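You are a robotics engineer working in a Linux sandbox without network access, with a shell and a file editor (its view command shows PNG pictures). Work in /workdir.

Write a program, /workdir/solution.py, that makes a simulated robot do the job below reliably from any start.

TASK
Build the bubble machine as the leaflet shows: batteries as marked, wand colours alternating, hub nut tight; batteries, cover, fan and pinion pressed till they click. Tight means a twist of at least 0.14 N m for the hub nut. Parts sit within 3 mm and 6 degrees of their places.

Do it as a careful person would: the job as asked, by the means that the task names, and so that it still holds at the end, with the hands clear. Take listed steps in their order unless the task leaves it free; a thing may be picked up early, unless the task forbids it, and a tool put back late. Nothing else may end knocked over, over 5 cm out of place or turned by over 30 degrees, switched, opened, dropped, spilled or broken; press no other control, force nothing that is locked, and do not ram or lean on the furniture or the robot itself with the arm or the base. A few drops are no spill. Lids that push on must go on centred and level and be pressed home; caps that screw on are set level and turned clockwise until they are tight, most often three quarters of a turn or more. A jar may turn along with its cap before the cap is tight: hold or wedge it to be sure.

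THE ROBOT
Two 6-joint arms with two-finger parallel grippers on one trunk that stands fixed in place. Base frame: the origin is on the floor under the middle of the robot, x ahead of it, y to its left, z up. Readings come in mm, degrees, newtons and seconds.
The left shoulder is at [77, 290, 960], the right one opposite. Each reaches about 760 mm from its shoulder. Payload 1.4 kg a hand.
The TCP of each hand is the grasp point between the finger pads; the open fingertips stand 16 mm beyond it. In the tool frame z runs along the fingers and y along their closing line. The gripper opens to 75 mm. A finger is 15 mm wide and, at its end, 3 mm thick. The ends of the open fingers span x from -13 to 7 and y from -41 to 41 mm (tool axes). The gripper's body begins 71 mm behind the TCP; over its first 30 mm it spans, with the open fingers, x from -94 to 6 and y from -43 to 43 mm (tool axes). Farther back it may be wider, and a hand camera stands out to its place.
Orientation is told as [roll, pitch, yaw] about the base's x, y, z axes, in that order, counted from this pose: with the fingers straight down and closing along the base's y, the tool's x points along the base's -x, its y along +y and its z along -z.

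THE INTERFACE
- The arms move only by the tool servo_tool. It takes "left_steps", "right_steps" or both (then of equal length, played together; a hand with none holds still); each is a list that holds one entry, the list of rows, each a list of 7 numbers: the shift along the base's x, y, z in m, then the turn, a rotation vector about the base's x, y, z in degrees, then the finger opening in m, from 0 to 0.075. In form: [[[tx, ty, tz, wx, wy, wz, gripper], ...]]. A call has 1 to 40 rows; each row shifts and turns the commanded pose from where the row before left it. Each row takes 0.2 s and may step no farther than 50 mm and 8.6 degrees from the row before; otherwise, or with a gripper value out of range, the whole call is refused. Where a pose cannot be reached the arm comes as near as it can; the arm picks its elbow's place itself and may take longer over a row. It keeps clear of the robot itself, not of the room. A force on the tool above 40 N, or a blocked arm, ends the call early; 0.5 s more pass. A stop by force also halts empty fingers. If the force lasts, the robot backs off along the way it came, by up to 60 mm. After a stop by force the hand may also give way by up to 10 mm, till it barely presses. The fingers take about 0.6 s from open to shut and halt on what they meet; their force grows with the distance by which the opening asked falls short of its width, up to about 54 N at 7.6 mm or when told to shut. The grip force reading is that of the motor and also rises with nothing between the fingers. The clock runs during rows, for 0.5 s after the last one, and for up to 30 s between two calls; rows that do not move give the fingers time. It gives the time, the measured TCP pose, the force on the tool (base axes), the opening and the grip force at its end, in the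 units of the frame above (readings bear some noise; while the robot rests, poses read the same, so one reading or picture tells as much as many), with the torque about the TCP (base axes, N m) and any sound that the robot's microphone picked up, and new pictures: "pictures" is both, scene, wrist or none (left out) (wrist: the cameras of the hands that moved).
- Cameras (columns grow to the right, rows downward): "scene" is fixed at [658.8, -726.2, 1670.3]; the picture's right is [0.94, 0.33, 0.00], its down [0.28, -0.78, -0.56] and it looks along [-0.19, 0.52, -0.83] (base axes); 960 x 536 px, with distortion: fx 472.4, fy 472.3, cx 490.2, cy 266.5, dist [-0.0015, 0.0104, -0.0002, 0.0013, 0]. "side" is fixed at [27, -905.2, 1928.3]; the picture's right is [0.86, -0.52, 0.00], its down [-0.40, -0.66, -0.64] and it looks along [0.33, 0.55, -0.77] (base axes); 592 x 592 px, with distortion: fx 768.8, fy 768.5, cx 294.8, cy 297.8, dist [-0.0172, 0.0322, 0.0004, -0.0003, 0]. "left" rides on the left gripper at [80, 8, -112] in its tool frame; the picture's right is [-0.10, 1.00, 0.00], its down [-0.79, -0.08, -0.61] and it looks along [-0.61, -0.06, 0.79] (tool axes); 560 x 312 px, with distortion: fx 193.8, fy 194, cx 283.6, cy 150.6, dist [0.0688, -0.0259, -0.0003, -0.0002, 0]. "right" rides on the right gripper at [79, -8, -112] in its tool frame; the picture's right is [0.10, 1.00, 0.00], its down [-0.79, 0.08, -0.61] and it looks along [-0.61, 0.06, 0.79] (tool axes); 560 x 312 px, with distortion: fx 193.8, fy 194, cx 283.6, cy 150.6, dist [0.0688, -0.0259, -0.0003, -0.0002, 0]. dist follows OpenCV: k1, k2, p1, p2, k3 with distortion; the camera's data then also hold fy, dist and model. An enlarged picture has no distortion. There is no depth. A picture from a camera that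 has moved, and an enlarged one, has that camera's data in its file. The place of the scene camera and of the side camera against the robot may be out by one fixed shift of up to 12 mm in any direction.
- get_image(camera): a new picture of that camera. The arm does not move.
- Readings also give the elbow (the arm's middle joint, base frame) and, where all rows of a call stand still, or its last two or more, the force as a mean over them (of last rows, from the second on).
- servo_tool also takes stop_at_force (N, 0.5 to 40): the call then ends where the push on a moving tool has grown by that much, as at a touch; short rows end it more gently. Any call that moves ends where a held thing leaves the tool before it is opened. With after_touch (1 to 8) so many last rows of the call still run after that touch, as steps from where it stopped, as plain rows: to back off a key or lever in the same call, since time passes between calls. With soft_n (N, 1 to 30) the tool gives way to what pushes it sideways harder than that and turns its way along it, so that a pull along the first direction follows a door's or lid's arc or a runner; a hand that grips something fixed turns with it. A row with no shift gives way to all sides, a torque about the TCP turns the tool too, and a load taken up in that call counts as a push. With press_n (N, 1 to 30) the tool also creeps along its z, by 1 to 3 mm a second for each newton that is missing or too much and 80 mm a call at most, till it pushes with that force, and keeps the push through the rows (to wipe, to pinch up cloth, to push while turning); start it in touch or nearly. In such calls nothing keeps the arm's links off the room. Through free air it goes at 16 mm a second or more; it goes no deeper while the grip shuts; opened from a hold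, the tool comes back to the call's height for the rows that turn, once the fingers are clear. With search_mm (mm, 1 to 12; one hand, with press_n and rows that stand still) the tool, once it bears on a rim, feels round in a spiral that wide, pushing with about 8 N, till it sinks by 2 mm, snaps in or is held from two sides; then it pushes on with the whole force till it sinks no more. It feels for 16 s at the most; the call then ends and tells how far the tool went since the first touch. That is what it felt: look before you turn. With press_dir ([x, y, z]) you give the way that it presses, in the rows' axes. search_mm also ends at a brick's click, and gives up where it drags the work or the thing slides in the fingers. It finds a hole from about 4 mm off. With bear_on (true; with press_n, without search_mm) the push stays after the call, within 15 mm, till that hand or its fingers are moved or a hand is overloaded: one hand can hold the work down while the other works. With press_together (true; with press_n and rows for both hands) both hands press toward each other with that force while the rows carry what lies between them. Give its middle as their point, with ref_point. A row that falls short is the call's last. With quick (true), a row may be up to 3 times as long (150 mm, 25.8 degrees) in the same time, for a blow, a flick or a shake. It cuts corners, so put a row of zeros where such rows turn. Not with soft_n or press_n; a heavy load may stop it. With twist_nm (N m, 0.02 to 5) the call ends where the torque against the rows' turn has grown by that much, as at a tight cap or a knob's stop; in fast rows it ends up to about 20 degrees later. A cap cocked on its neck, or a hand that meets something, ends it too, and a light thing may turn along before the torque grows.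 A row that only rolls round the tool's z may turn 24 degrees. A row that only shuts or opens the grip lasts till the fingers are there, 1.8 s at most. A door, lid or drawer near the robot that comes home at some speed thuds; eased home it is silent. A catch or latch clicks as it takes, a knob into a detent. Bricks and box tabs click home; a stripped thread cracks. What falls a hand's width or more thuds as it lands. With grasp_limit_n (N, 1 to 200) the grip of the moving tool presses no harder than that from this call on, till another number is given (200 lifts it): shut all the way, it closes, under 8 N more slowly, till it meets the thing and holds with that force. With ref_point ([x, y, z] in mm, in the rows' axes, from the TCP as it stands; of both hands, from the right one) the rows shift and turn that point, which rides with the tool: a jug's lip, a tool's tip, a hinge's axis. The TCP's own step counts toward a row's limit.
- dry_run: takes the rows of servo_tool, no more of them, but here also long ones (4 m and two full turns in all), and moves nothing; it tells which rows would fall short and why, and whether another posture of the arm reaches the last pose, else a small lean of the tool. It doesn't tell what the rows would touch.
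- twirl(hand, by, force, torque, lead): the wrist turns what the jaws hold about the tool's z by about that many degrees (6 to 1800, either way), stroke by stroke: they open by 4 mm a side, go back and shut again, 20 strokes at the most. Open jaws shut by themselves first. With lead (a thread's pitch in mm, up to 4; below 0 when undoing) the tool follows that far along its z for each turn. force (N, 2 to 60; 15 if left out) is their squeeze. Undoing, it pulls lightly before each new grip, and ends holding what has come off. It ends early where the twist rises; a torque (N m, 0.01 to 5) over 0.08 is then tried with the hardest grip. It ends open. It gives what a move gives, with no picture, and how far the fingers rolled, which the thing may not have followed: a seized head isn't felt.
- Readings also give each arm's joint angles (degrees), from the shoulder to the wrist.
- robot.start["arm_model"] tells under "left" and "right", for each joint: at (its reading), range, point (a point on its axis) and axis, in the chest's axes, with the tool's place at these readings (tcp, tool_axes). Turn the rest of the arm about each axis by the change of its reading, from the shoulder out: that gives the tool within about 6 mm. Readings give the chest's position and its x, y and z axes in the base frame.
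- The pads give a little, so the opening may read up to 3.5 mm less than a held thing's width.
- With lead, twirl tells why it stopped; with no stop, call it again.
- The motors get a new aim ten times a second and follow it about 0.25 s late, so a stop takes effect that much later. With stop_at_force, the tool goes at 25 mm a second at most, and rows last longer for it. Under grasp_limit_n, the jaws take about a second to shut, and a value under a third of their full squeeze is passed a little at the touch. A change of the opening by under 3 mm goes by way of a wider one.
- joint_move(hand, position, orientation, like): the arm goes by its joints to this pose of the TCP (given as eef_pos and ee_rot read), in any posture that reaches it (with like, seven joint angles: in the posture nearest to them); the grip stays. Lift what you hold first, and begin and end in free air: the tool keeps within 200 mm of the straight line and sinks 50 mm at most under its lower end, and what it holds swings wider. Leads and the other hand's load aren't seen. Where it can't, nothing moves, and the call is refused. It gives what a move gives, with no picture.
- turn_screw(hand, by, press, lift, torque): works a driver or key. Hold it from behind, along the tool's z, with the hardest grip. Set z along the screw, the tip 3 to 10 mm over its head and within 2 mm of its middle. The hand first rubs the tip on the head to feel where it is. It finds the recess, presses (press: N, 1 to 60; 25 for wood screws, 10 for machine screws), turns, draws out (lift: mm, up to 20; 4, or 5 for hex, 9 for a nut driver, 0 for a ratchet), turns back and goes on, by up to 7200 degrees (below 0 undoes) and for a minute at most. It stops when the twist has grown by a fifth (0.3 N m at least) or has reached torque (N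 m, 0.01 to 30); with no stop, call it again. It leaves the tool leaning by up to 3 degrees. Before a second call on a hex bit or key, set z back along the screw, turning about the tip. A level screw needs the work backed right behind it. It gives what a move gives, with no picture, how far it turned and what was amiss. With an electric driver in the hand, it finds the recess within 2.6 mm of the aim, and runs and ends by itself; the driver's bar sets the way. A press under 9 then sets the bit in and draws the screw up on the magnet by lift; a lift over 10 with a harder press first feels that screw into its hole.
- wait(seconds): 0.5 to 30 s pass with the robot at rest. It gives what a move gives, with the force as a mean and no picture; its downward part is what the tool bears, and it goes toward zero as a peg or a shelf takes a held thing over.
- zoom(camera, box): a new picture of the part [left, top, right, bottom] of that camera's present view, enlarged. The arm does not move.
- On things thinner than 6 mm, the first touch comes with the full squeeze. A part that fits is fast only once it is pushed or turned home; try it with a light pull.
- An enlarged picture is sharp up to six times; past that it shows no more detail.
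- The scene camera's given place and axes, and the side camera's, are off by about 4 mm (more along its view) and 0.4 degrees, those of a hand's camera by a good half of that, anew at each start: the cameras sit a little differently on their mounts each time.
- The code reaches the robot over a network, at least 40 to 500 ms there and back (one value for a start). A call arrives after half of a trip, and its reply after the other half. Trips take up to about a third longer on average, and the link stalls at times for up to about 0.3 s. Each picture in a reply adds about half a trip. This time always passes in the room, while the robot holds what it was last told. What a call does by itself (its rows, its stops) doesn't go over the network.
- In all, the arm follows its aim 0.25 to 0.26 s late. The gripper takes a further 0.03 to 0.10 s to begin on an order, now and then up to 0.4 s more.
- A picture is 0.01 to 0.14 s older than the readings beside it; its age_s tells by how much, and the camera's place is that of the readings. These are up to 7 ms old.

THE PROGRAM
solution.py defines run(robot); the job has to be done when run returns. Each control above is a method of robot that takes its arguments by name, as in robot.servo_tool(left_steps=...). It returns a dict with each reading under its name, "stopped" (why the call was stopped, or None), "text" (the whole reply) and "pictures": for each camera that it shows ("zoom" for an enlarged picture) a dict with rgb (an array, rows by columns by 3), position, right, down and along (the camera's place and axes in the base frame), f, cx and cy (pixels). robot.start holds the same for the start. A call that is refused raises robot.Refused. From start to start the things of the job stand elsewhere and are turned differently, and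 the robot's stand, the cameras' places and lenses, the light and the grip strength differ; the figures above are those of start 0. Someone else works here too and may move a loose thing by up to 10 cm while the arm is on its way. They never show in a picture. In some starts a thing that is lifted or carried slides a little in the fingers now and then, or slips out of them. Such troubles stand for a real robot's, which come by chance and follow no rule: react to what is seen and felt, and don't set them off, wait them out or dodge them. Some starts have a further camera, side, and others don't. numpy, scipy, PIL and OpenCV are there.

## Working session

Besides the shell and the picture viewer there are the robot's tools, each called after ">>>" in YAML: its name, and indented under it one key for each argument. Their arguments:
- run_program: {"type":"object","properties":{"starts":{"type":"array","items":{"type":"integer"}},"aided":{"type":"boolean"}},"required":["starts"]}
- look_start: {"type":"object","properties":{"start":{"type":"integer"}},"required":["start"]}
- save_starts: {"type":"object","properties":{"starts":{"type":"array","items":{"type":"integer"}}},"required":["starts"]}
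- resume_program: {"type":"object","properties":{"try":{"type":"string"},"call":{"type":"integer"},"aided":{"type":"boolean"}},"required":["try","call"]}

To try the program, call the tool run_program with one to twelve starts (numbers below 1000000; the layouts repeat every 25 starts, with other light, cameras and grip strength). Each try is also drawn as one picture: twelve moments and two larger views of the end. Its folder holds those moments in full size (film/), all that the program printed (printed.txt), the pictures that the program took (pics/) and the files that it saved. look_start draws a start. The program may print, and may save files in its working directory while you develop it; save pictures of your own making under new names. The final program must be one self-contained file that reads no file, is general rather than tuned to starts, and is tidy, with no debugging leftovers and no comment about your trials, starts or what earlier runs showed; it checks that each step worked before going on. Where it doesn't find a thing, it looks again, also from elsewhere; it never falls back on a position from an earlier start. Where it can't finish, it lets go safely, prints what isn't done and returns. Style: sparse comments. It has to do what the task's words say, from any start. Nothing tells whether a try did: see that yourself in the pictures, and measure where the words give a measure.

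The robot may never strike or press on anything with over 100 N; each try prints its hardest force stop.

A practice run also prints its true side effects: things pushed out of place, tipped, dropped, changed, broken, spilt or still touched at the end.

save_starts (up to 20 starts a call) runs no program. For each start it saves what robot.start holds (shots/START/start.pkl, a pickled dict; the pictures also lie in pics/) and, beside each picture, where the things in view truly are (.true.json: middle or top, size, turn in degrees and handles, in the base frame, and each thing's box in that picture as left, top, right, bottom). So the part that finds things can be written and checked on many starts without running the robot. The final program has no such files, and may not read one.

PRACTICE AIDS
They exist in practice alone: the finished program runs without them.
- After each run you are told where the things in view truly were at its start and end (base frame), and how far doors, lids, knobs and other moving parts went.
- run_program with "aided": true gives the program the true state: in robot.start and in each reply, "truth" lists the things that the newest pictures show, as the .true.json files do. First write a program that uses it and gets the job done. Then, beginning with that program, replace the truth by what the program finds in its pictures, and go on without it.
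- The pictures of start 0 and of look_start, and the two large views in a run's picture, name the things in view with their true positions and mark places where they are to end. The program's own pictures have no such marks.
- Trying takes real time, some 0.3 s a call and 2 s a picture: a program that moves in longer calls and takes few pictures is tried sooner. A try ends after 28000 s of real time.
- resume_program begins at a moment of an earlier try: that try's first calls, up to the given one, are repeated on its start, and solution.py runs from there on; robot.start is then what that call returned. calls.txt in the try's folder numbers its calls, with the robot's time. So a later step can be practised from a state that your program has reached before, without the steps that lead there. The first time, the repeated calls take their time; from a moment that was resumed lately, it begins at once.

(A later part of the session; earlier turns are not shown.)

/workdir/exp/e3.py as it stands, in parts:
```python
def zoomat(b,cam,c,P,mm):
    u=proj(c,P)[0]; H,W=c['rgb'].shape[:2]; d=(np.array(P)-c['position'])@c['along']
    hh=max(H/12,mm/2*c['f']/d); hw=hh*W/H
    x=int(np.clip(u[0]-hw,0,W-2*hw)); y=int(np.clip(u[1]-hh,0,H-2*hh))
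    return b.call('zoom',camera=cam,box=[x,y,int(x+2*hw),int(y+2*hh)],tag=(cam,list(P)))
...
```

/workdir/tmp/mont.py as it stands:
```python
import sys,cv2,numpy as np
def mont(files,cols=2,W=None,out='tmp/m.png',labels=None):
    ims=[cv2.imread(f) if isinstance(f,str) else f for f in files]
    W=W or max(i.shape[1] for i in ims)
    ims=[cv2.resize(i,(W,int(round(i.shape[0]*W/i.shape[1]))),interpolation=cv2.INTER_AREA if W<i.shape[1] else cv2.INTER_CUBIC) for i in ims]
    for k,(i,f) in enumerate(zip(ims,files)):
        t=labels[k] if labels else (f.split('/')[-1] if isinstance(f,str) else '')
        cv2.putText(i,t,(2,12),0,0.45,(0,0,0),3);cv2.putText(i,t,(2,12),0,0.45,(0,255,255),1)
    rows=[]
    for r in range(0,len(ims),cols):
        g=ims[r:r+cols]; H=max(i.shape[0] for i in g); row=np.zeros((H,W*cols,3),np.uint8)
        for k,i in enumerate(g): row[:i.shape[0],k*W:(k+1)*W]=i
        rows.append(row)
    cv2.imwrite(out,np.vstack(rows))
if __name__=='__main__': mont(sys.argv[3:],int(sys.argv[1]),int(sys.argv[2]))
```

View /workdir/tmp/m.png

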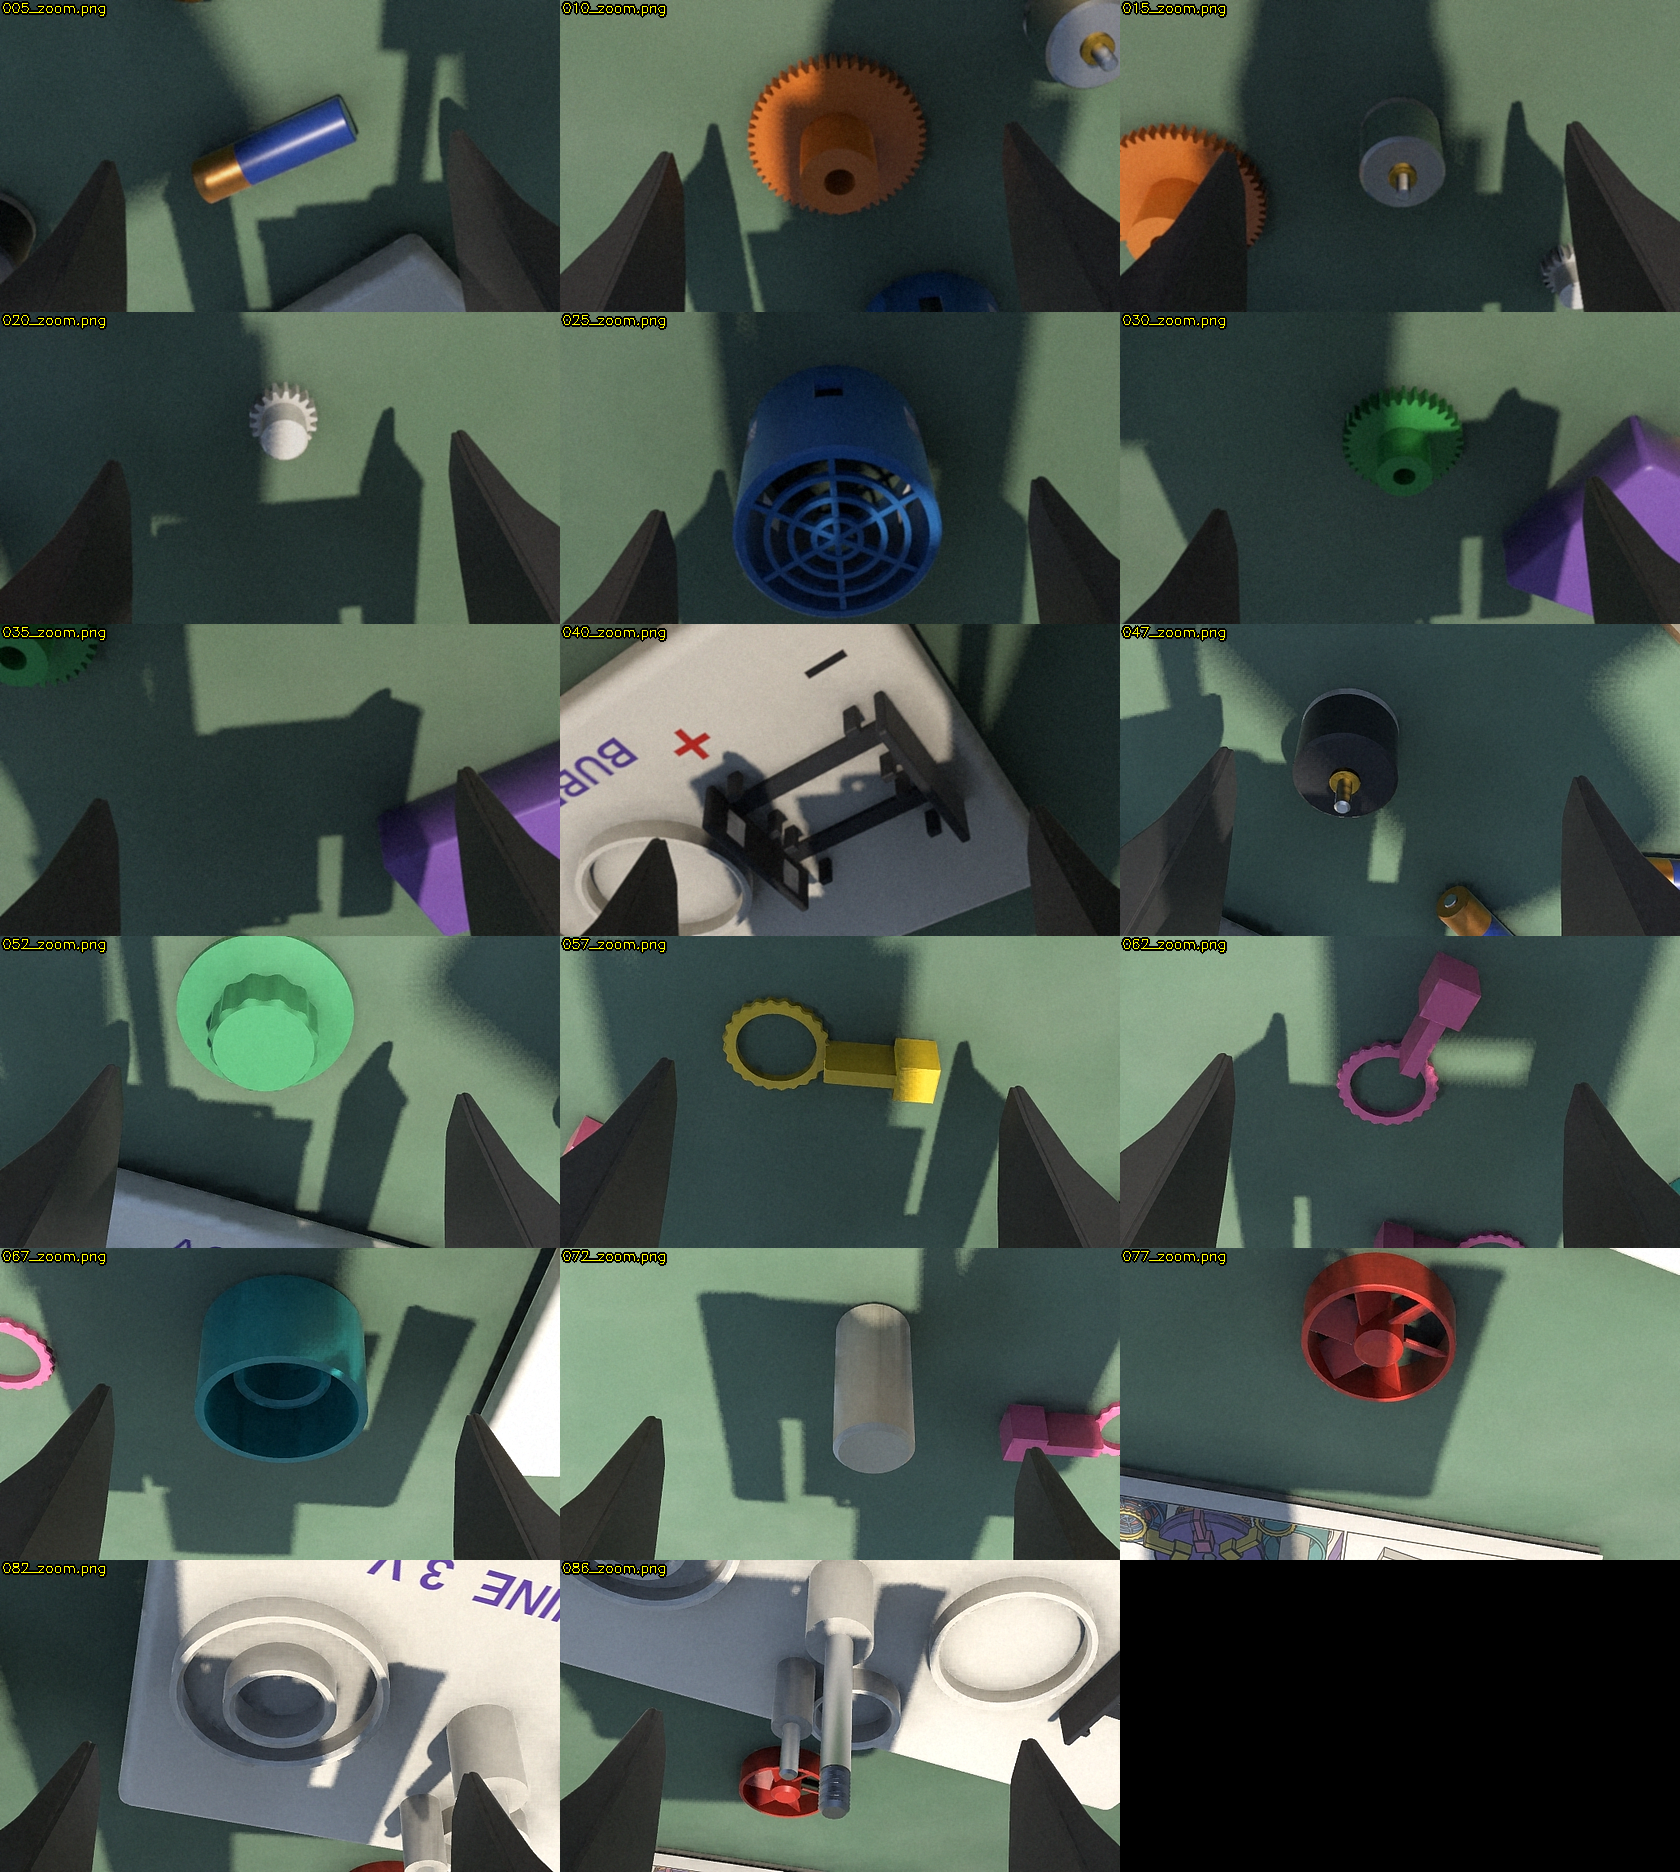

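```bash
cd /workdir; mkdir -p src; cat > src/a_geom.py <<'E'
"""Builds the bubble machine. Lengths are in mm, angles in degrees, poses are 4x4 matrices."""
import itertools

import cv2
import numpy as np
from scipy.optimize import linear_sum_assignment
from scipy.spatial.transform import Rotation

TABLE = 740.0
HANDS = ("left", "right")
UP = np.array([0.0, 0.0, 1.0])
norm = np.linalg.norm


# ---------------------------------------------------------------- geometry

def turn(axis, angle):
    a = np.radians(np.asarray(angle, float))
    i, j = (axis + 1) % 3, (axis + 2) % 3
    T = np.zeros(a.shape + (4, 4))
    T[..., axis, axis] = T[..., 3, 3] = 1
    T[..., i, i] = T[..., j, j] = np.cos(a)
    T[..., j, i] = np.sin(a)
    T[..., i, j] = -np.sin(a)
    return T


def rx(angle):
    return turn(0, angle)


def ry(angle):
    return turn(1, angle)


def rz(angle):
    return turn(2, angle)


def shift(x=0.0, y=0.0, z=0.0):
    T = np.eye(4)
    T[:3, 3] = x, y, z
    return T


def inv(T):
    return np.linalg.inv(T)


def pos(T):
    return T[..., :3, 3]


def carry(T, points):
    return np.asarray(points, float) @ T[:3, :3].T + T[:3, 3]


def unit(v):
    return v / np.maximum(norm(v, axis=-1, keepdims=True), 1e-9)


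def wrap(angle, period=360.0):
    return (angle + period / 2) % period - period / 2


def heading(v):
    return np.degrees(np.arctan2(v[..., 1], v[..., 0]))


def yaw_of(T):
    return heading(T[..., :3, 0])


def tilt_of(T):
    return np.degrees(np.arccos(np.clip(T[2, 2], -1, 1)))


def motion(d):
    T = shift(*d[:3])
    T[:3, :3] = Rotation.from_rotvec(d[3:], degrees=True).as_matrix()
    return T


def gap(A, B):
    """The shift and the rotation vector, in base axes, that lead from pose A to pose B."""
    return np.r_[pos(B) - pos(A), Rotation.from_matrix(B[:3, :3] @ A[:3, :3].T).as_rotvec(degrees=True)]


def moved(T, d):
    out = motion(d) @ T
    out[:3, 3] = pos(T) + d[:3]
    return out


def upright(T):
    return shift(*pos(T)) @ rz(yaw_of(T))


# ---------------------------------------------------------------- the arms' kinematics

DOWN = np.diag([-1.0, 1.0, -1.0, 1.0])
SHOULDER = {"left": np.array([60.0, 300.0, 960.0]), "right": np.array([60.0, -300.0, 960.0])}
UPPER, FORE, KINK = 264.0, np.hypot(245, 60), np.degrees(np.arctan2(60, 245))
WRIST = np.array([-44.0, 0.0, -166.3])


def forward(hand, q):
    return (shift(*SHOULDER[hand]) @ rz(q[0]) @ shift(20) @ ry(q[1]) @ shift(z=UPPER) @ ry(q[2] - 90)
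            @ shift(245, 0, 60) @ ry(q[3] - 90) @ shift(z=-74) @ rx(q[4]) @ rz(q[5]) @ DOWN @ shift(*-WRIST))


def joints(hand, T):
    """Joint angles for one tool pose or an array of them; out of reach the elbow reads under KINK."""
    w = pos(T) + T[..., :3, :3] @ WRIST - SHOULDER[hand]
    swing = heading(w)
    M = rz(-swing) @ T @ DOWN
    pitch = np.arctan2(M[..., 0, 2], M[..., 2, 2])
    x = np.hypot(w[..., 0], w[..., 1]) - 20 + 74 * np.sin(pitch)
    z = w[..., 2] + 74 * np.cos(pitch)
    d = np.hypot(x, z)
    bend = np.arccos(np.clip((d * d - UPPER ** 2 - FORE ** 2) / (2 * UPPER * FORE), -1, 1))
    raised = np.arccos(np.clip((d * d + UPPER ** 2 - FORE ** 2) / (2 * UPPER * d), -1, 1))
    shoulder = np.degrees(np.arctan2(x, z) - raised)
    elbow = np.degrees(bend) + KINK - np.maximum(d - UPPER - FORE, 0)
    return np.stack([swing, shoulder, elbow, np.degrees(pitch) + 180 - shoulder - elbow,
                     -np.degrees(np.arcsin(np.clip(M[..., 1, 2], -1, 1))),
                     np.degrees(np.arctan2(M[..., 1, 0], M[..., 1, 1]))], -1)


def slack(q):
    """How many degrees the tightest joint is from its end."""
    low = np.array([-100, -60, KINK + 2, -88, -88, -118])
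    high = np.array([100, 118, 165, 88, 88, 118])
    return np.minimum(q - low, high - q).min(-1)


def tool(point, yaw, lean=0.0, roll=0.0):
    """A tool pose whose fingers lean from straight down toward the heading yaw."""
    return shift(*point) @ rz(yaw) @ ry(-np.asarray(lean)) @ rx(roll) @ DOWN


E
cat > src/b_shape.py <<'E'
# ---------------------------------------------------------------- shapes

class Shape:
    """Upright tubes and boxes that hide and collide, with the edges that a picture shows of them."""

    def __init__(self, pitch=1.37):
        self.pitch = pitch
        self.tubes = np.zeros((0, 6))
        self.boxes = np.zeros((0, 2, 3))
        self.creases = np.zeros((0, 6))
        self.rounds = np.zeros((0, 10))

    def _along(self, a, b):
        a, b = np.array(a, float), np.array(b, float)
        n = max(1, int(norm(b - a) / self.pitch + 0.5))
        return np.c_[a + np.outer((np.arange(n) + 0.5) / n, b - a), np.tile(unit(b - a), (n, 1))]

    def line(self, *corners):
        for a, b in zip(corners, corners[1:]):
            self.creases = np.vstack([self.creases, self._along(a, b)])
        return self

    def circle(self, r, z, x=0.0, y=0.0):
        n = int(2 * np.pi * r / self.pitch + 0.5)
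        a = np.arange(n) * 2 * np.pi / n
        rows = np.c_[x + r * np.cos(a), y + r * np.sin(a), np.full(n, z), -np.sin(a), np.cos(a), np.zeros(n)]
        self.creases = np.vstack([self.creases, rows])
        return self

    def rod(self, a, b, r, facing=(0, 0, 0)):
        """The outline of a round bar or, with facing, of a rounded edge."""
        rows = self._along(a, b)
        self.rounds = np.vstack([self.rounds, np.c_[rows, np.tile([r, *facing], (len(rows), 1))]])
        return self

    def solid(self, r, z0, z1, x=0.0, y=0.0, bore=0.0):
        self.tubes = np.vstack([self.tubes, [x, y, r, bore, z0, z1]])
        return self

    def tube(self, r, z0, z1, x=0.0, y=0.0, bore=0.0):
        self.solid(r, z0, z1, x, y, bore).rod((x, y, z0), (x, y, z1), r)
        for radius, z in itertools.product((r, bore) if bore else (r,), (z0, z1)):
            self.circle(radius, z, x, y)
        return self

    def box(self, low, high, rounded=0.0):
        ends = np.array([low, high], float)
        inward = np.array([[1.0], [-1.0]])
        self.boxes = np.concatenate([self.boxes, [ends + 0.3 * rounded * inward]])
        ends = ends + rounded * inward
        for k, i, j in itertools.product(range(3), (0, 1), (0, 1)):
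            corner = np.roll([0, i, j], k)
            a = ends[corner, range(3)]
            b = np.where(np.arange(3) == k, ends[1], a)
            if rounded:
                self.rod(a, b, rounded, np.roll([0, 2 * i - 1, 2 * j - 1], k))
            else:
                self.line(a, b)
        return self

    def edges(self, eye):
        centre, along, r, facing = np.split(self.rounds, [3, 6, 7], 1)
        sight = eye - centre
        sight -= along * (sight * along).sum(1, keepdims=True)
        near = np.minimum(r / np.maximum(norm(sight, axis=1, keepdims=True), 1e-6), 1)
        rows = [self.creases]
        for side in (1, -1):
            out = unit(sight) * near + side * np.cross(along, unit(sight)) * np.sqrt(1 - near ** 2)
            shown = ~facing.any(1) | ((out * facing).sum(1) >= 1)
            rows.append(np.c_[centre + r * out, along][shown])
        rows = np.vstack(rows)
        return rows[:, :3], rows[:, 3:]

    def hides(self, points, eye, grow=-0.12):
        ray = eye - points
        ray[np.abs(ray) < 1e-6] = 1e-6
        hidden = np.zeros(len(points), bool)
        for low, high in self.boxes:
            a, b = (low - grow - points) / ray, (high + grow - points) / ray
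            hidden |= np.maximum(np.minimum(a, b).max(1), 0) < np.minimum(np.maximum(a, b).min(1), 1)
        flat = (ray[:, :2] ** 2).sum(1)
        for x, y, r, bore, z0, z1 in self.tubes:
            offset = points[:, :2] - (x, y)
            middle = -(offset * ray[:, :2]).sum(1) / flat
            miss = (offset ** 2).sum(1) - middle ** 2 * flat
            half = np.sqrt(np.maximum((r + grow) ** 2 - miss, 0) / flat)
            hollow = np.sqrt(np.maximum(max(bore - grow, 0) ** 2 * (bore > 0) - miss, 0) / flat)
            a, b = (z0 - grow - points[:, 2]) / ray[:, 2], (z1 + grow - points[:, 2]) / ray[:, 2]
            enter = np.maximum(np.maximum(np.minimum(a, b), middle - half), 0)
            leave = np.minimum(np.minimum(np.maximum(a, b), middle + half), 1)
            hidden |= (enter < leave) & ((enter < middle - hollow) | (leave > middle + hollow))
        return hidden

    def distance(self, points):
        best = np.full(points.shape[:-1], 1e3)
        for low, high in self.boxes:
            d = np.maximum(low - points, points - high)
            best = np.minimum(best, norm(np.maximum(d, 0), axis=-1) + np.minimum(d.max(-1), 0))
        for x, y, r, bore, z0, z1 in self.tubes:
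            out = np.hypot(points[..., 0] - x, points[..., 1] - y)
            a = np.maximum(out - r, bore - out) if bore else out - r
            b = np.maximum(z0 - points[..., 2], points[..., 2] - z1)
            best = np.minimum(best, np.hypot(np.maximum(a, 0), np.maximum(b, 0)) + np.minimum(np.maximum(a, b), 0))
        return best


E
cat > src/d_vision.py <<'E'
# ---------------------------------------------------------------- pictures

class View:
    """A picture with its camera. T is the camera's pose; blind marks pixels that the robot covers."""

    def __init__(self, picture):
        self.rgb = np.ascontiguousarray(picture["rgb"])
        self.size = np.array(self.rgb.shape[1::-1])
        self.f = np.array([picture["f"], picture.get("fy", picture["f"])], float)
        self.c = np.array([picture["cx"], picture["cy"]], float)
        self.dist = np.array(picture.get("dist", np.zeros(5)), float)
        self.T = shift(*picture["position"])
        axes = np.array([picture["right"], picture["down"], picture["along"]], float).T
        self.T[:3, :3] = Rotation.from_matrix(axes).as_matrix()
        self.blind = np.zeros(self.rgb.shape[:2], np.uint8)
        self._tensor = None

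    def project(self, points):
        local = carry(inv(self.T), points)
        depth = np.maximum(local[..., 2], 1.0)
        x, y = local[..., 0] / depth, local[..., 1] / depth
        k1, k2, p1, p2, _ = self.dist
        r2 = np.minimum(x * x + y * y, 3.0)
        gain = 1 + k1 * r2 + k2 * r2 * r2
        return np.stack([x * gain + 2 * p1 * x * y + p2 * (r2 + 2 * x * x),
                         y * gain + 2 * p2 * x * y + p1 * (r2 + 2 * y * y)], -1) * self.f + self.c

    def on_plane(self, pixels, z):
        K = np.array([[self.f[0], 0, self.c[0]], [0, self.f[1], self.c[1]], [0, 0, 1]])
        flat = cv2.undistortPoints(np.array(pixels, float).reshape(-1, 1, 2), K, self.dist)[:, 0]
        rays = np.c_[flat, np.ones(len(flat))] @ self.T[:3, :3].T
        return pos(self.T) + rays * ((z - self.T[2, 3]) / np.minimum(rays[:, 2], -1e-3))[:, None]

    def scale(self, points):
        """Pixels per mm at these points."""
        return self.f[0] / np.maximum((points - pos(self.T)) @ self.T[:3, 2], 20.0)

    def shows(self, pixels, border=3):
        inside = ((pixels >= border) & (pixels <= self.size - 1 - border)).all(-1)
        at = np.clip(pixels + 0.5, 0, self.size - 1).astype(int)
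        return inside & (self.blind[at[..., 1], at[..., 0]] == 0)

    def tensor(self):
        """Products of the colour gradients, in units of the picture's grain."""
        if self._tensor is None:
            mix = np.float32([[0.3, 0.5, 0.2], [0.9, -0.9, 0], [-0.35, -0.35, 0.7]])
            image = cv2.transform(np.sqrt(cv2.GaussianBlur(self.rgb.astype(np.float32), (0, 0), 0.9) + 25), mix)
            gx, gy = cv2.Scharr(image, -1, 1, 0, scale=1 / 32), cv2.Scharr(image, -1, 0, 1, scale=1 / 32)
            tensor = np.dstack([(gx * gx).sum(2), (gx * gy).sum(2), (gy * gy).sum(2)])
            self._tensor = tensor / np.float32(np.percentile((tensor[..., 0] + tensor[..., 2])[::3, ::3], 40) + 4e-4)
        return self._tensor


def response(tensor, nx, ny):
    """How clearly, from 0 to 1, an edge runs across the normal (nx, ny), and its raw strength."""
    across = tensor[..., 0] * nx * nx + 2 * tensor[..., 1] * nx * ny + tensor[..., 2] * ny * ny
    along = tensor[..., 0] + tensor[..., 2] - across
    return across / (across + 8 * along + 9), np.sqrt(np.maximum(across, 0))


def outline(view, bodies, blockers=(), spacing=2.5, clip=True):
    """Points and tangents of the edges of bodies, pairs of a shape and its pose, that the view shows."""
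    eye = pos(view.T)
    points, tangents = [], []
    for shape, T in bodies:
        p, t = shape.edges(carry(inv(T), eye))
        p, t = carry(T, p), t @ T[:3, :3].T
        pixels = view.project(p)
        length = np.minimum(norm(view.project(p + t * shape.pitch) - pixels, axis=1) / spacing, 1)
        keep = (np.diff(np.floor(np.cumsum(length)), prepend=0) > 0) & ((p - eye) @ view.T[:3, 2] > 25)
        if clip:
            keep &= view.shows(pixels)
        points.append(p[keep])
        tangents.append(t[keep])
    points, tangents = np.vstack(points), np.vstack(tangents)
    for group, grow in ((bodies, -0.12), (blockers, 1.0)):
        for shape, T in group:
            back = inv(T)
            keep = ~shape.hides(carry(back, points), carry(back, eye), grow)
            points, tangents = points[keep], tangents[keep]
    return points, tangents


def trace(view, points, tangents):
    pixels = view.project(points)
    along = unit(view.project(points + 0.2 * tangents) - pixels)
    return pixels, np.c_[-along[:, 1], along[:, 0]]


def nearest_edges(tensor, pixels, normals, width):
    """For each pixel, the offset along its normal to the likeliest edge and how clear that edge is."""
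    reach = int(np.clip(2.2 * width.max() + 1.5, 3, 30))
    steps = np.arange(-reach, reach + 1)
    at = (pixels[:, None] + steps[:, None] * normals[:, None]).astype(np.float32)
    along = (normals[:, None, ::-1] * [1, -1]).astype(np.float32)
    profile = sum(cv2.remap(tensor, at + k * along, None, cv2.INTER_LINEAR) for k in (-1, 0, 1)) / 3
    clear, strength = response(profile, normals[:, :1], normals[:, 1:])
    before, here, after = strength[:, :-2], strength[:, 1:-1], strength[:, 2:]
    offset = steps[1:-1] + np.clip(0.5 * (after - before) / np.maximum(2 * here - before - after, 1e-6), -0.5, 0.5)
    clear = clear[:, 1:-1] * (here >= before) * (here > after)
    best = (clear * here ** 0.25 * np.exp(-0.5 * (offset / width[:, None]) ** 2)).argmax(1)
    rows = np.arange(len(pixels))
    return offset[rows, best], clear[rows, best]


class Fit:
    """Moves rigid bodies onto the edges in pictures; sigma tells how freely, in the axes of frame."""

    def __init__(self, views, bodies, frame, sigma, blockers=(), tensors=None):
        self.views, self.bodies, self.frame, self.blockers = views, bodies, frame, blockers
        self.tensors = tensors or [view.tensor() for view in views]
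        self.prior = np.diag(1 / np.maximum(np.array(sigma, float), 1e-3) ** 2)
        self.d = np.zeros(6)
        self.information = self.prior
        self.score, self.count = 0.0, 0

    def change(self, d=None):
        return self.frame @ motion(self.d if d is None else d) @ inv(self.frame)

    def placed(self, d=None):
        change = self.change(d)
        return [(shape, change @ T) for shape, T in self.bodies]

    def _slopes(self, view, points, pixels, normals):
        axes = self.frame[:3, :3].T
        pull = np.stack([((view.project(points + 0.05 * e) - pixels) * normals).sum(1) for e in np.eye(3)], 1) / 0.05
        lever = points - carry(self.frame, self.d[:3])
        return np.c_[pull @ axes.T, np.radians(np.cross(lever, pull) @ axes.T)]

    def _solve(self, slopes, offsets, weights):
        self.information = self.prior + slopes.T @ (slopes * weights[:, None])
        self.d = self.d + np.linalg.solve(self.information, slopes.T @ (offsets * weights) - self.prior @ self.d)

    def refine(self, widths=(2.0, 1.3, 0.8, 0.5, 0.35)):
        """Widths, in mm, narrow the band in which edges are looked for."""
        for width in widths:
            back = inv(self.change())
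            outlines = [outline(view, self.placed(), self.blockers) for view in self.views]
            for _ in range(2):
                step, rows = self.change() @ back, []
                for view, tensor, (points, tangents) in zip(self.views, self.tensors, outlines):
                    if len(points) < 4:
                        continue
                    points = carry(step, points)
                    pixels, normals = trace(view, points, tangents @ step[:3, :3].T)
                    scale = view.scale(points)
                    band = np.hypot(width * scale, 0.7)
                    offsets, clear = nearest_edges(tensor, pixels, normals, band)
                    match = clear * np.exp(-0.5 * (offsets / band) ** 2)
                    weights = match / (6 * (0.3 ** 2 + (0.15 * scale) ** 2))
                    rows.append(np.c_[self._slopes(view, points, pixels, normals), offsets, weights, match])
                if not rows:
                    self.score, self.count = 0.0, 0
                    return self
                rows = np.vstack(rows)
                self._solve(rows[:, :6], rows[:, 6], rows[:, 7])
                self.score, self.count = rows[:, 8].sum() / (len(rows) + 8), len(rows)
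        return self

    def search(self, radius, starts=(np.zeros(6),), keep=3, cell=1.0, widths=(1.3, 0.8, 0.5, 0.35)):
        """Slides each start over radius pixels of the first view, on cells of that many pixels."""
        view = self.views[0]
        traces = []
        for d in starts:
            points, tangents = outline(view, self.placed(d), self.blockers, spacing=2.5 * cell, clip=False)
            pixels, normals = trace(view, points, tangents)
            near = ((pixels > -0.3 * radius) & (pixels < view.size + 0.3 * radius)).all(1)
            thin = np.flatnonzero(near)[::1 + near.sum() // 350]
            if len(thin) > 8:
                traces.append((np.array(d, float), points[thin], pixels[thin], normals[thin]))
        if not traces:
            return self
        reach = int(radius / cell) + 1
        everywhere = np.vstack([t[2] for t in traces])
        corner = everywhere.min(0) - (reach + 2) * cell
        size = ((everywhere.max(0) - corner) / cell).astype(int) + reach + 4
        tensor = cv2.GaussianBlur(self.tensors[0] * (view.blind == 0)[..., None], (0, 0), 0.5 * cell)
        tensor = cv2.warpAffine(tensor, np.c_[np.eye(2) * cell, corner], tuple(int(n) for n in size),
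                                flags=cv2.INTER_LINEAR | cv2.WARP_INVERSE_MAP)
        maps = [response(tensor, float(np.cos(a)), float(np.sin(a)))[0] for a in np.arange(12) * np.pi / 12]
        peaks = []
        for d, points, pixels, normals in traces:
            total = np.zeros((2 * reach + 1,) * 2, np.float32)
            bins = np.round(heading(normals) / 15).astype(int) % 12
            for k, (u, v) in zip(bins, np.round((pixels - corner) / cell).astype(int)):
                total += maps[k][v - reach:v + reach + 1, u - reach:u + reach + 1]
            for _ in range(keep):
                _, top, _, at = cv2.minMaxLoc(total)
                peaks.append((top / len(bins), d, points, pixels + (np.array(at) - reach) * cell, normals))
                cv2.circle(total, at, 3, 0, -1)
        results = []
        for _, d, points, goal, normals in sorted(peaks, key=lambda peak: -peak[0])[:keep]:
            self.d = d
            home = carry(inv(self.change()), points)
            for _ in range(3):
                points = carry(self.change(), home)
                pixels = view.project(points)
                self._solve(self._slopes(view, points, pixels, normals), ((goal - pixels) * normals).sum(1),
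                            np.full(len(points), 4 / (cell ** 2 * len(points))))
            self.refine(widths)
            unlikely = 0.002 * self.d @ self.prior @ self.d
            results.append((self.score - unlikely, self.score, self.count, self.d, self.information))
        _, self.score, self.count, self.d, self.information = max(results, key=lambda result: result[0])
        return self


E
cat > tmp/dev.py <<'E'
import glob,json,pickle,sys,time,os
sys.path.insert(0,'/workdir/tmp')
for _f in sorted(glob.glob('/workdir/src/[a-y]_*.py')): exec(compile(open(_f).read(),_f,'exec'))
from mont import mont
np.set_printoptions(precision=2,suppress=True,linewidth=170)
def loadpic(f):
    f=f[:-4] if f.endswith('.png') else f
    c=json.load(open(f+'.json')); c['rgb']=cv2.imread(f+'.png')[:,:,::-1]; return c
def load(f): return View(loadpic(f))
def draw(view,bodies,blockers=(),k=2,crop=None,col=(0,0,255)):
    im=cv2.resize(view.rgb[:,:,::-1],None,fx=k,fy=k,interpolation=cv2.INTER_CUBIC)
    b=cv2.resize(view.blind,None,fx=k,fy=k,interpolation=cv2.INTER_NEAREST)
    cv2.drawContours(im,cv2.findContours(b,cv2.RETR_LIST,cv2.CHAIN_APPROX_NONE)[0],-1,(255,128,0),1)
    if not bodies: return im
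    p,t=outline(view,bodies,blockers); u=(view.project(p)+.5)*k-.5
    for x,y in u: cv2.circle(im,(int(x*16),int(y*16)),12,col,-1,cv2.LINE_AA,4)
    if crop and len(u):
        c=(u.min(0)+u.max(0))/2; r=int((u.max(0)-u.min(0)).max()/2*crop)+4
        im=cv2.getRectSubPix(im,(2*r,2*r),(float(c[0]),float(c[1])))
    return im
def shapefit(make,par,obs,fixed=(),its=(1.5,1.0,0.7,0.5,0.4,0.35,0.35),psig=3.0):
    """obs: list of dict(views,T,frame,sigma)"""
    names=[n for n in par if n not in fixed]; p0=dict(par)
    fits=[Fit(o['views'],[(make(par),o['T'])],o.get('frame',o['T']),o['sigma']) for o in obs]
    for f,o in zip(fits,obs): f.d=o.get('d',np.zeros(6)).copy()
    for w in its:
        S=make(par); Sp=[make({**par,n:par[n]+1e-4}) for n in names]
        H=np.eye(len(names))/psig**2; g=-np.array([par[n]-p0[n] for n in names])/psig**2
        for f,o in zip(fits,obs):
            f.bodies=[(S,o['T'])]; f.refine((w,)); T=f.placed()[0][1]; rows=[]
            for v in f.views:
                eye=carry(inv(T),pos(v.T)); p,t=S.edges(eye); P=carry(T,p)
                keep=v.shows(v.project(P))&~S.hides(p,eye)
                if keep.sum()<5: continue
                P=P[keep];px,nr=trace(v,P,t[keep]@T[:3,:3].T); sc=v.scale(P); band=np.hypot(w*sc,.7)
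                off,cl=nearest_edges(v.tensor(),px,nr,band); wt=cl*np.exp(-.5*(off/band)**2)/(6*(.09+(.15*sc)**2))
                J=[]
                for s2 in Sp:
                    p2=s2.edges(eye)[0]
                    J.append(((v.project(carry(T,p2[keep]))-px)*nr).sum(1)/1e-4 if len(p2)==len(p) else np.zeros(len(px)))
                rows.append(np.c_[f._slopes(v,P,px,nr),np.array(J).T,off,wt])
            if not rows: continue
            rows=np.vstack(rows);A=rows[:,:-2];N=A.T@(A*rows[:,-1:]);b=A.T@(rows[:,-2]*rows[:,-1]);N[:6,:6]+=f.prior;b[:6]-=f.prior@f.d
            X=N[6:,:6]@inv(N[:6,:6]);H+=N[6:,6:]-X@N[:6,6:];g+=b[6:]-X@b[:6]
        dp=np.linalg.solve(H,g)
        for n,x in zip(names,dp): par[n]+=x
    S=make(par)
    for f,o in zip(fits,obs): f.bodies=[(S,o['T'])]; f.refine((.5,.35))
    print(' '.join(f'{n}={par[n]:.2f}({s:.2f})' for n,s in zip(names,np.sqrt(np.diag(inv(H))))),'scores',np.array([f.score for f in fits]))
    return fits
E
cat > tmp/fitbase.py <<'E'
exec(open('tmp/dev.py').read())
def tri(obs):
    A=np.zeros((3,3));b=np.zeros(3)
    for v,u in obs:
        d=unit(v.on_plane(u,700)[0]-pos(v.T));M=np.eye(3)-np.outer(d,d);A+=M;b+=M@pos(v.T)
    return np.linalg.solve(A,b)
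a=load('runs/002_start0/pics/007_zoom');b=load('runs/002_start0/pics/008_zoom')
for n,u,w in [('plus',(101,205),(422,133)),('posttop',(295,203),(441,202)),('boss',(295,292),(433,273)),('p2top',(381,223),(520,273)),('boss2',(380,254),(515,297)),('ring',(224,226),(466,205)),('mring',(363,235),(539,280))]: print(n,tri([(a,u),(b,w)]))
E
python3 tmp/fitbase.py
```

```text
plus [487.29  48.54 744.19]
posttop [524.5  -61.44 829.68]
boss [524.53 -61.01 771.5 ]
p2top [568.15 -60.71 790.77]
boss2 [567.76 -61.12 770.93]
ring [525.21   2.27 752.35]
mring [574.91 -35.11 754.58]
```

```bash
cd /workdir; cat > tmp/fitbase.py <<'E'
exec(open('tmp/dev.py').read())
def make(p):
    globals().update(p); s=Shape()
    s.box((x0,y0,-th),(x1,y1,0),rd)
    s.boxes[0,1,2]=0
    s.tube(wr,0,wh,0,wy,wi).tube(dr,0,dh,0,dy,di).tube(fr,0,fh,0,dy,fi).tube(mr,0,mh,mx,my,mi)
    s.tube(br,0,bh).tube(pr,bh,ph).tube(cr,0,ch,cx,cy).tube(qr,ch,qh,cx,cy)
    for e in (-1,1):
        s.box((-hw,hy+e*hl-ht,0),(hw,hy+e*hl+ht,hh))
        s.box((e*bx-sw,hy-hl+ht,0),(e*bx+sw,hy+hl-ht,sh))
        for f in (-1,1):
            for g in (-1,1): s.box((e*bx+f*kx-kt,hy+g*ky-kw,0),(e*bx+f*kx+kt,hy+g*ky+kw,kh))
    a,b=ml,mw
    s.line(*[(kx0+x,my0+y,0.02) for x,y in [(-b,-a),(b,-a),(b,a),(-b,a),(-b,-a)]])
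    s.line(*[(kx0+x,py0+y,0.02) for x,y in [(-b,-a),(b,-a),(b,-b),(a,-b),(a,b),(b,b),(b,a),(-b,a),(-b,b),(-a,b),(-a,-b),(-b,-b),(-b,-a)]])
    return s
par=dict(x0=-61,x1=76,y0=-100,y1=169,th=14,rd=3,wr=27.5,wi=24.7,wh=7,wy=62,dr=30,di=27.2,dh=7,dy=-62,fr=15.5,fi=12.7,fh=10,mr=17.5,mi=14.7,mh=10,mx=49.5,my=25,br=10,bh=27,pr=4,ph=85,cr=6.3,ch=27,cx=43,cy=0,qr=3,qh=46.5,hw=23.5,hy=128,hl=27.8,ht=1.5,hh=16,bx=13,sw=3,sh=1,kx=9,kt=1.2,ky=19,kw=2,kh=9,kx0=-37,my0=150,py0=107.5,ml=5.5,mw=1.1)
obs=[]
def add(files,P,rad,cell,sig,starts=(np.zeros(6),),fr=None):
    vs=[load(f) for f in files];T=shift(*P);fr=T if fr is None else vs[0].T
    f=Fit(vs,[(make(par),T)],fr,sig).search(rad,starts,cell=cell);print(files[0],f.score,f.d)
    obs.append(dict(views=vs,T=T,frame=fr,sigma=sig,d=f.d))
S=[8,8,8,.4,.4,.6]
add(['runs/002_start0/pics/007_zoom'],(524.5,-61,750),50,3,S)
add(['runs/002_start0/pics/008_zoom'],(524.5,-61,750),50,3,S)
add(['runs/004_start18/pics/0%d_zoom'%i for i in (20,19,21)],(503,-136,754),50,3,S)
L=pickle.load(open('runs/004_start12/log.pkl','rb'));fs=sorted(glob.glob('runs/004_start12/pics/*zoom.png'));Z=[e for e in L if e['name']=='zoom']
o=np.argsort([norm(np.array(e['tag'][1][:2])-[515,-75]) for e in Z])[:3]
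add([fs[i] for i in o],(515,-85,754),90,3,S)
st=[np.array([0,0,z,0,0,r]) for z in(-8,0,8) for r in (-4,-2,0,2,4)]
for i in (39,81,85):
    add([glob.glob('runs/005_start18/pics/%03d_*.png'%j)[0] for j in (i,i+1)],(512,-132,754),25,1,[15,15,15,5,5,5],st,1)
fits=shapefit(make,par,obs,fixed=('wy','dy'))
mont([draw(f.views[-1 if k>3 else 0],f.placed()) for k,f in enumerate(fits)][1:],2,800)
pickle.dump([(f.placed()[0][1]) for f in fits],open('tmp/bp.pkl','wb'))
for f in fits:print(f.d,pos(f.placed()[0][1]))
E
time python3 tmp/fitbase.py
```

```text
runs/002_start0/pics/007_zoom 0.40361381887316583 [-6.11 -7.58 11.44  0.48 -0.14  0.15]
runs/002_start0/pics/008_zoom 0.48364161476181905 [ 0.33 -7.22 -0.6   0.91  1.67 -0.39]
runs/004_start18/pics/020_zoom 0.6480223863410972 [-1.68  0.4   2.9  -0.8   1.25  0.  ]
runs/004_start12/pics/023_zoom.png 0.6476593405362031 [ 1.6   3.5  -0.19 -0.48  1.98  0.15]
runs/005_start18/pics/039_left.png 0.29253535190140145 [ 8.83  5.53  1.43  0.28 -3.75  3.59]Traceback (most recent call last):
  File "/workdir/tmp/fitbase.py", line 32, in <module>
    add([glob.glob('runs/005_start18/pics/%03d_*.png'%j)[0] for j in (i,i+1)],(512,-132,754),25,1,[15,15,15,5,5,5],st,1)
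         ~~~~~~~~~~~~~~~~~~~~~~~~~~~~~~~~~~~~~~~~~~~~~~~^^^
IndexError: list index out of range

real	0m2.586s
user	0m2.652s
sys	0m0.108s
```

View /workdir/tmp/m.png

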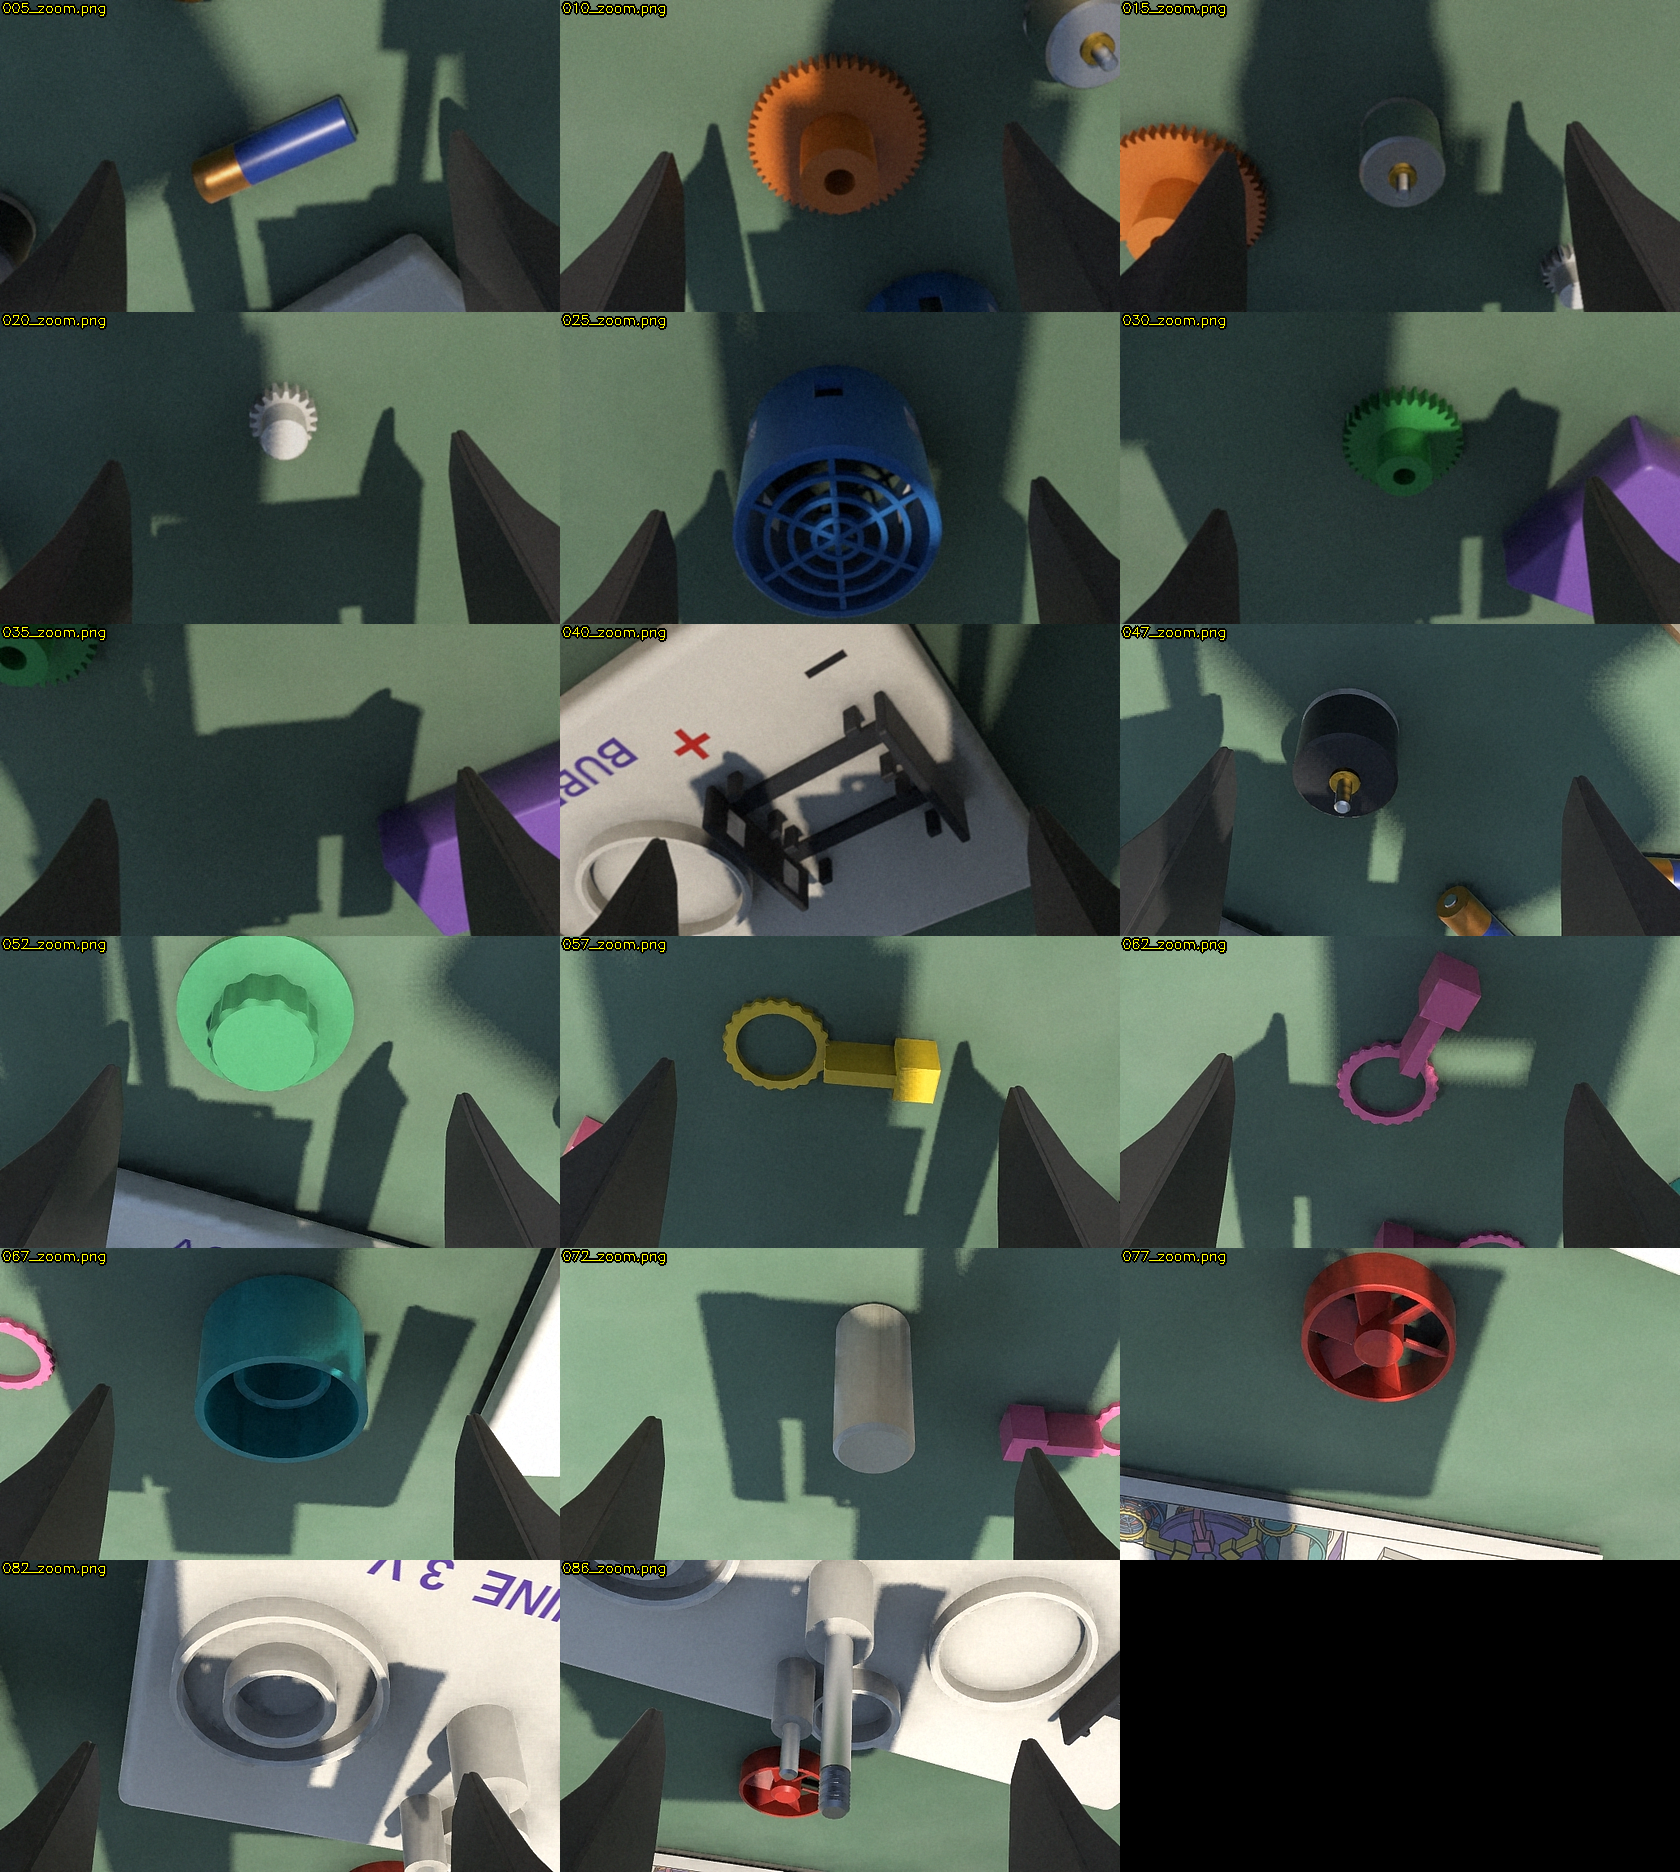

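```bash
cd /workdir; cat >> tmp/dev.py <<'E'
if os.path.exists('/workdir/tmp/m.png'): os.remove('/workdir/tmp/m.png')
def piclist(run): return [f for f in sorted(glob.glob(run+'/pics/*.png'),key=lambda f:int(os.path.basename(f).split('_')[0])) if '/000_' not in f]
E
sed -i "s/for i in (39,81,85):/PL=piclist('runs\/005_start18')\nfor i in (7,15,16):/; s/add(\[glob.glob('runs\/005_start18.*for j in (i,i+1)\]/add(PL[2*i:2*i+2]/" tmp/fitbase.py; time python3 tmp/fitbase.py
```

```text
runs/002_start0/pics/007_zoom 0.40361381887316583 [-6.11 -7.58 11.44  0.48 -0.14  0.15]
runs/002_start0/pics/008_zoom 0.48364161476181905 [ 0.33 -7.22 -0.6   0.91  1.67 -0.39]
runs/004_start18/pics/020_zoom 0.6480223863410972 [-1.68  0.4   2.9  -0.8   1.25  0.  ]
runs/004_start12/pics/023_zoom.png 0.6476593405362031 [ 1.6   3.5  -0.19 -0.48  1.98  0.15]
runs/005_start18/pics/039_left.png 0.29253535190140145 [ 8.83  5.53  1.43  0.28 -3.75  3.59]
runs/005_start18/pics/080_right.png 0.35348362918656223 [-10.03  11.     3.24   5.31   1.86  -1.77]
runs/005_start18/pics/085_right.png 0.3990054380414117 [-9.72  8.24 -1.59  4.32  1.61 -2.15]
x0=-62.01(0.04) x1=76.11(0.03) y0=-102.06(0.04) y1=167.78(0.05) th=16.97(0.14) rd=6.05(0.23) wr=27.46(0.02) wi=24.46(0.02) wh=6.01(0.05) dr=29.98(0.02) di=27.26(0.02) dh=5.65(0.05) fr=15.53(0.02) fi=12.43(0.02) fh=8.99(0.07) mr=17.52(0.02) mi=14.44(0.02) mh=9.15(0.08) mx=49.44(0.02) my=25.20(0.03) br=10.03(0.02) bh=26.01(0.09) pr=3.88(0.02) ph=82.54(0.17) cr=7.07(0.02) ch=26.19(0.10) cx=42.95(0.03) cy=0.04(0.03) qr=3.01(0.04) qh=45.21(0.18) hw=23.07(0.04) hy=128.07(0.03) hl=27.57(0.02) ht=1.26(0.02) hh=15.33(0.06) bx=12.99(0.01) sw=3.15(0.01) sh=0.52(0.06) kx=8.98(0.03) kt=1.14(0.03) ky=19.05(0.03) kw=1.88(0.03) kh=8.51(0.10) kx0=-36.96(0.05) my0=149.40(0.18) py0=106.74(0.07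) ml=5.49(0.10) mw=1.06(0.04) scores [0.51 0.66 0.75 0.75 0.42 0.5  0.49]
[-6.37 -8.12 12.66  0.36 -0.04  0.12] [518.13 -69.12 762.66]
[  2.26 -14.17   9.38   0.02  -0.11  -0.15] [526.76 -75.17 759.38]
[-1.76  0.54  2.55  0.39  0.26 -0.17] [ 501.24 -135.46  756.55]
[ 1.48  3.5  -2.66 -0.26  0.57  0.16] [516.48 -81.5  751.34]
[10.41  5.67 -0.4   0.2  -4.02  3.29] [ 500.84 -134.38  757.33]
[-8.77 14.57  1.9   5.99  1.44 -1.8 ] [ 504.79 -139.34  748.34]
[-9.17 14.41 -0.22  5.63  1.44 -1.91] [ 504.84 -142.27  752.73]
real	0m12.691s
user	0m17.378s
sys	0m0.136s
```

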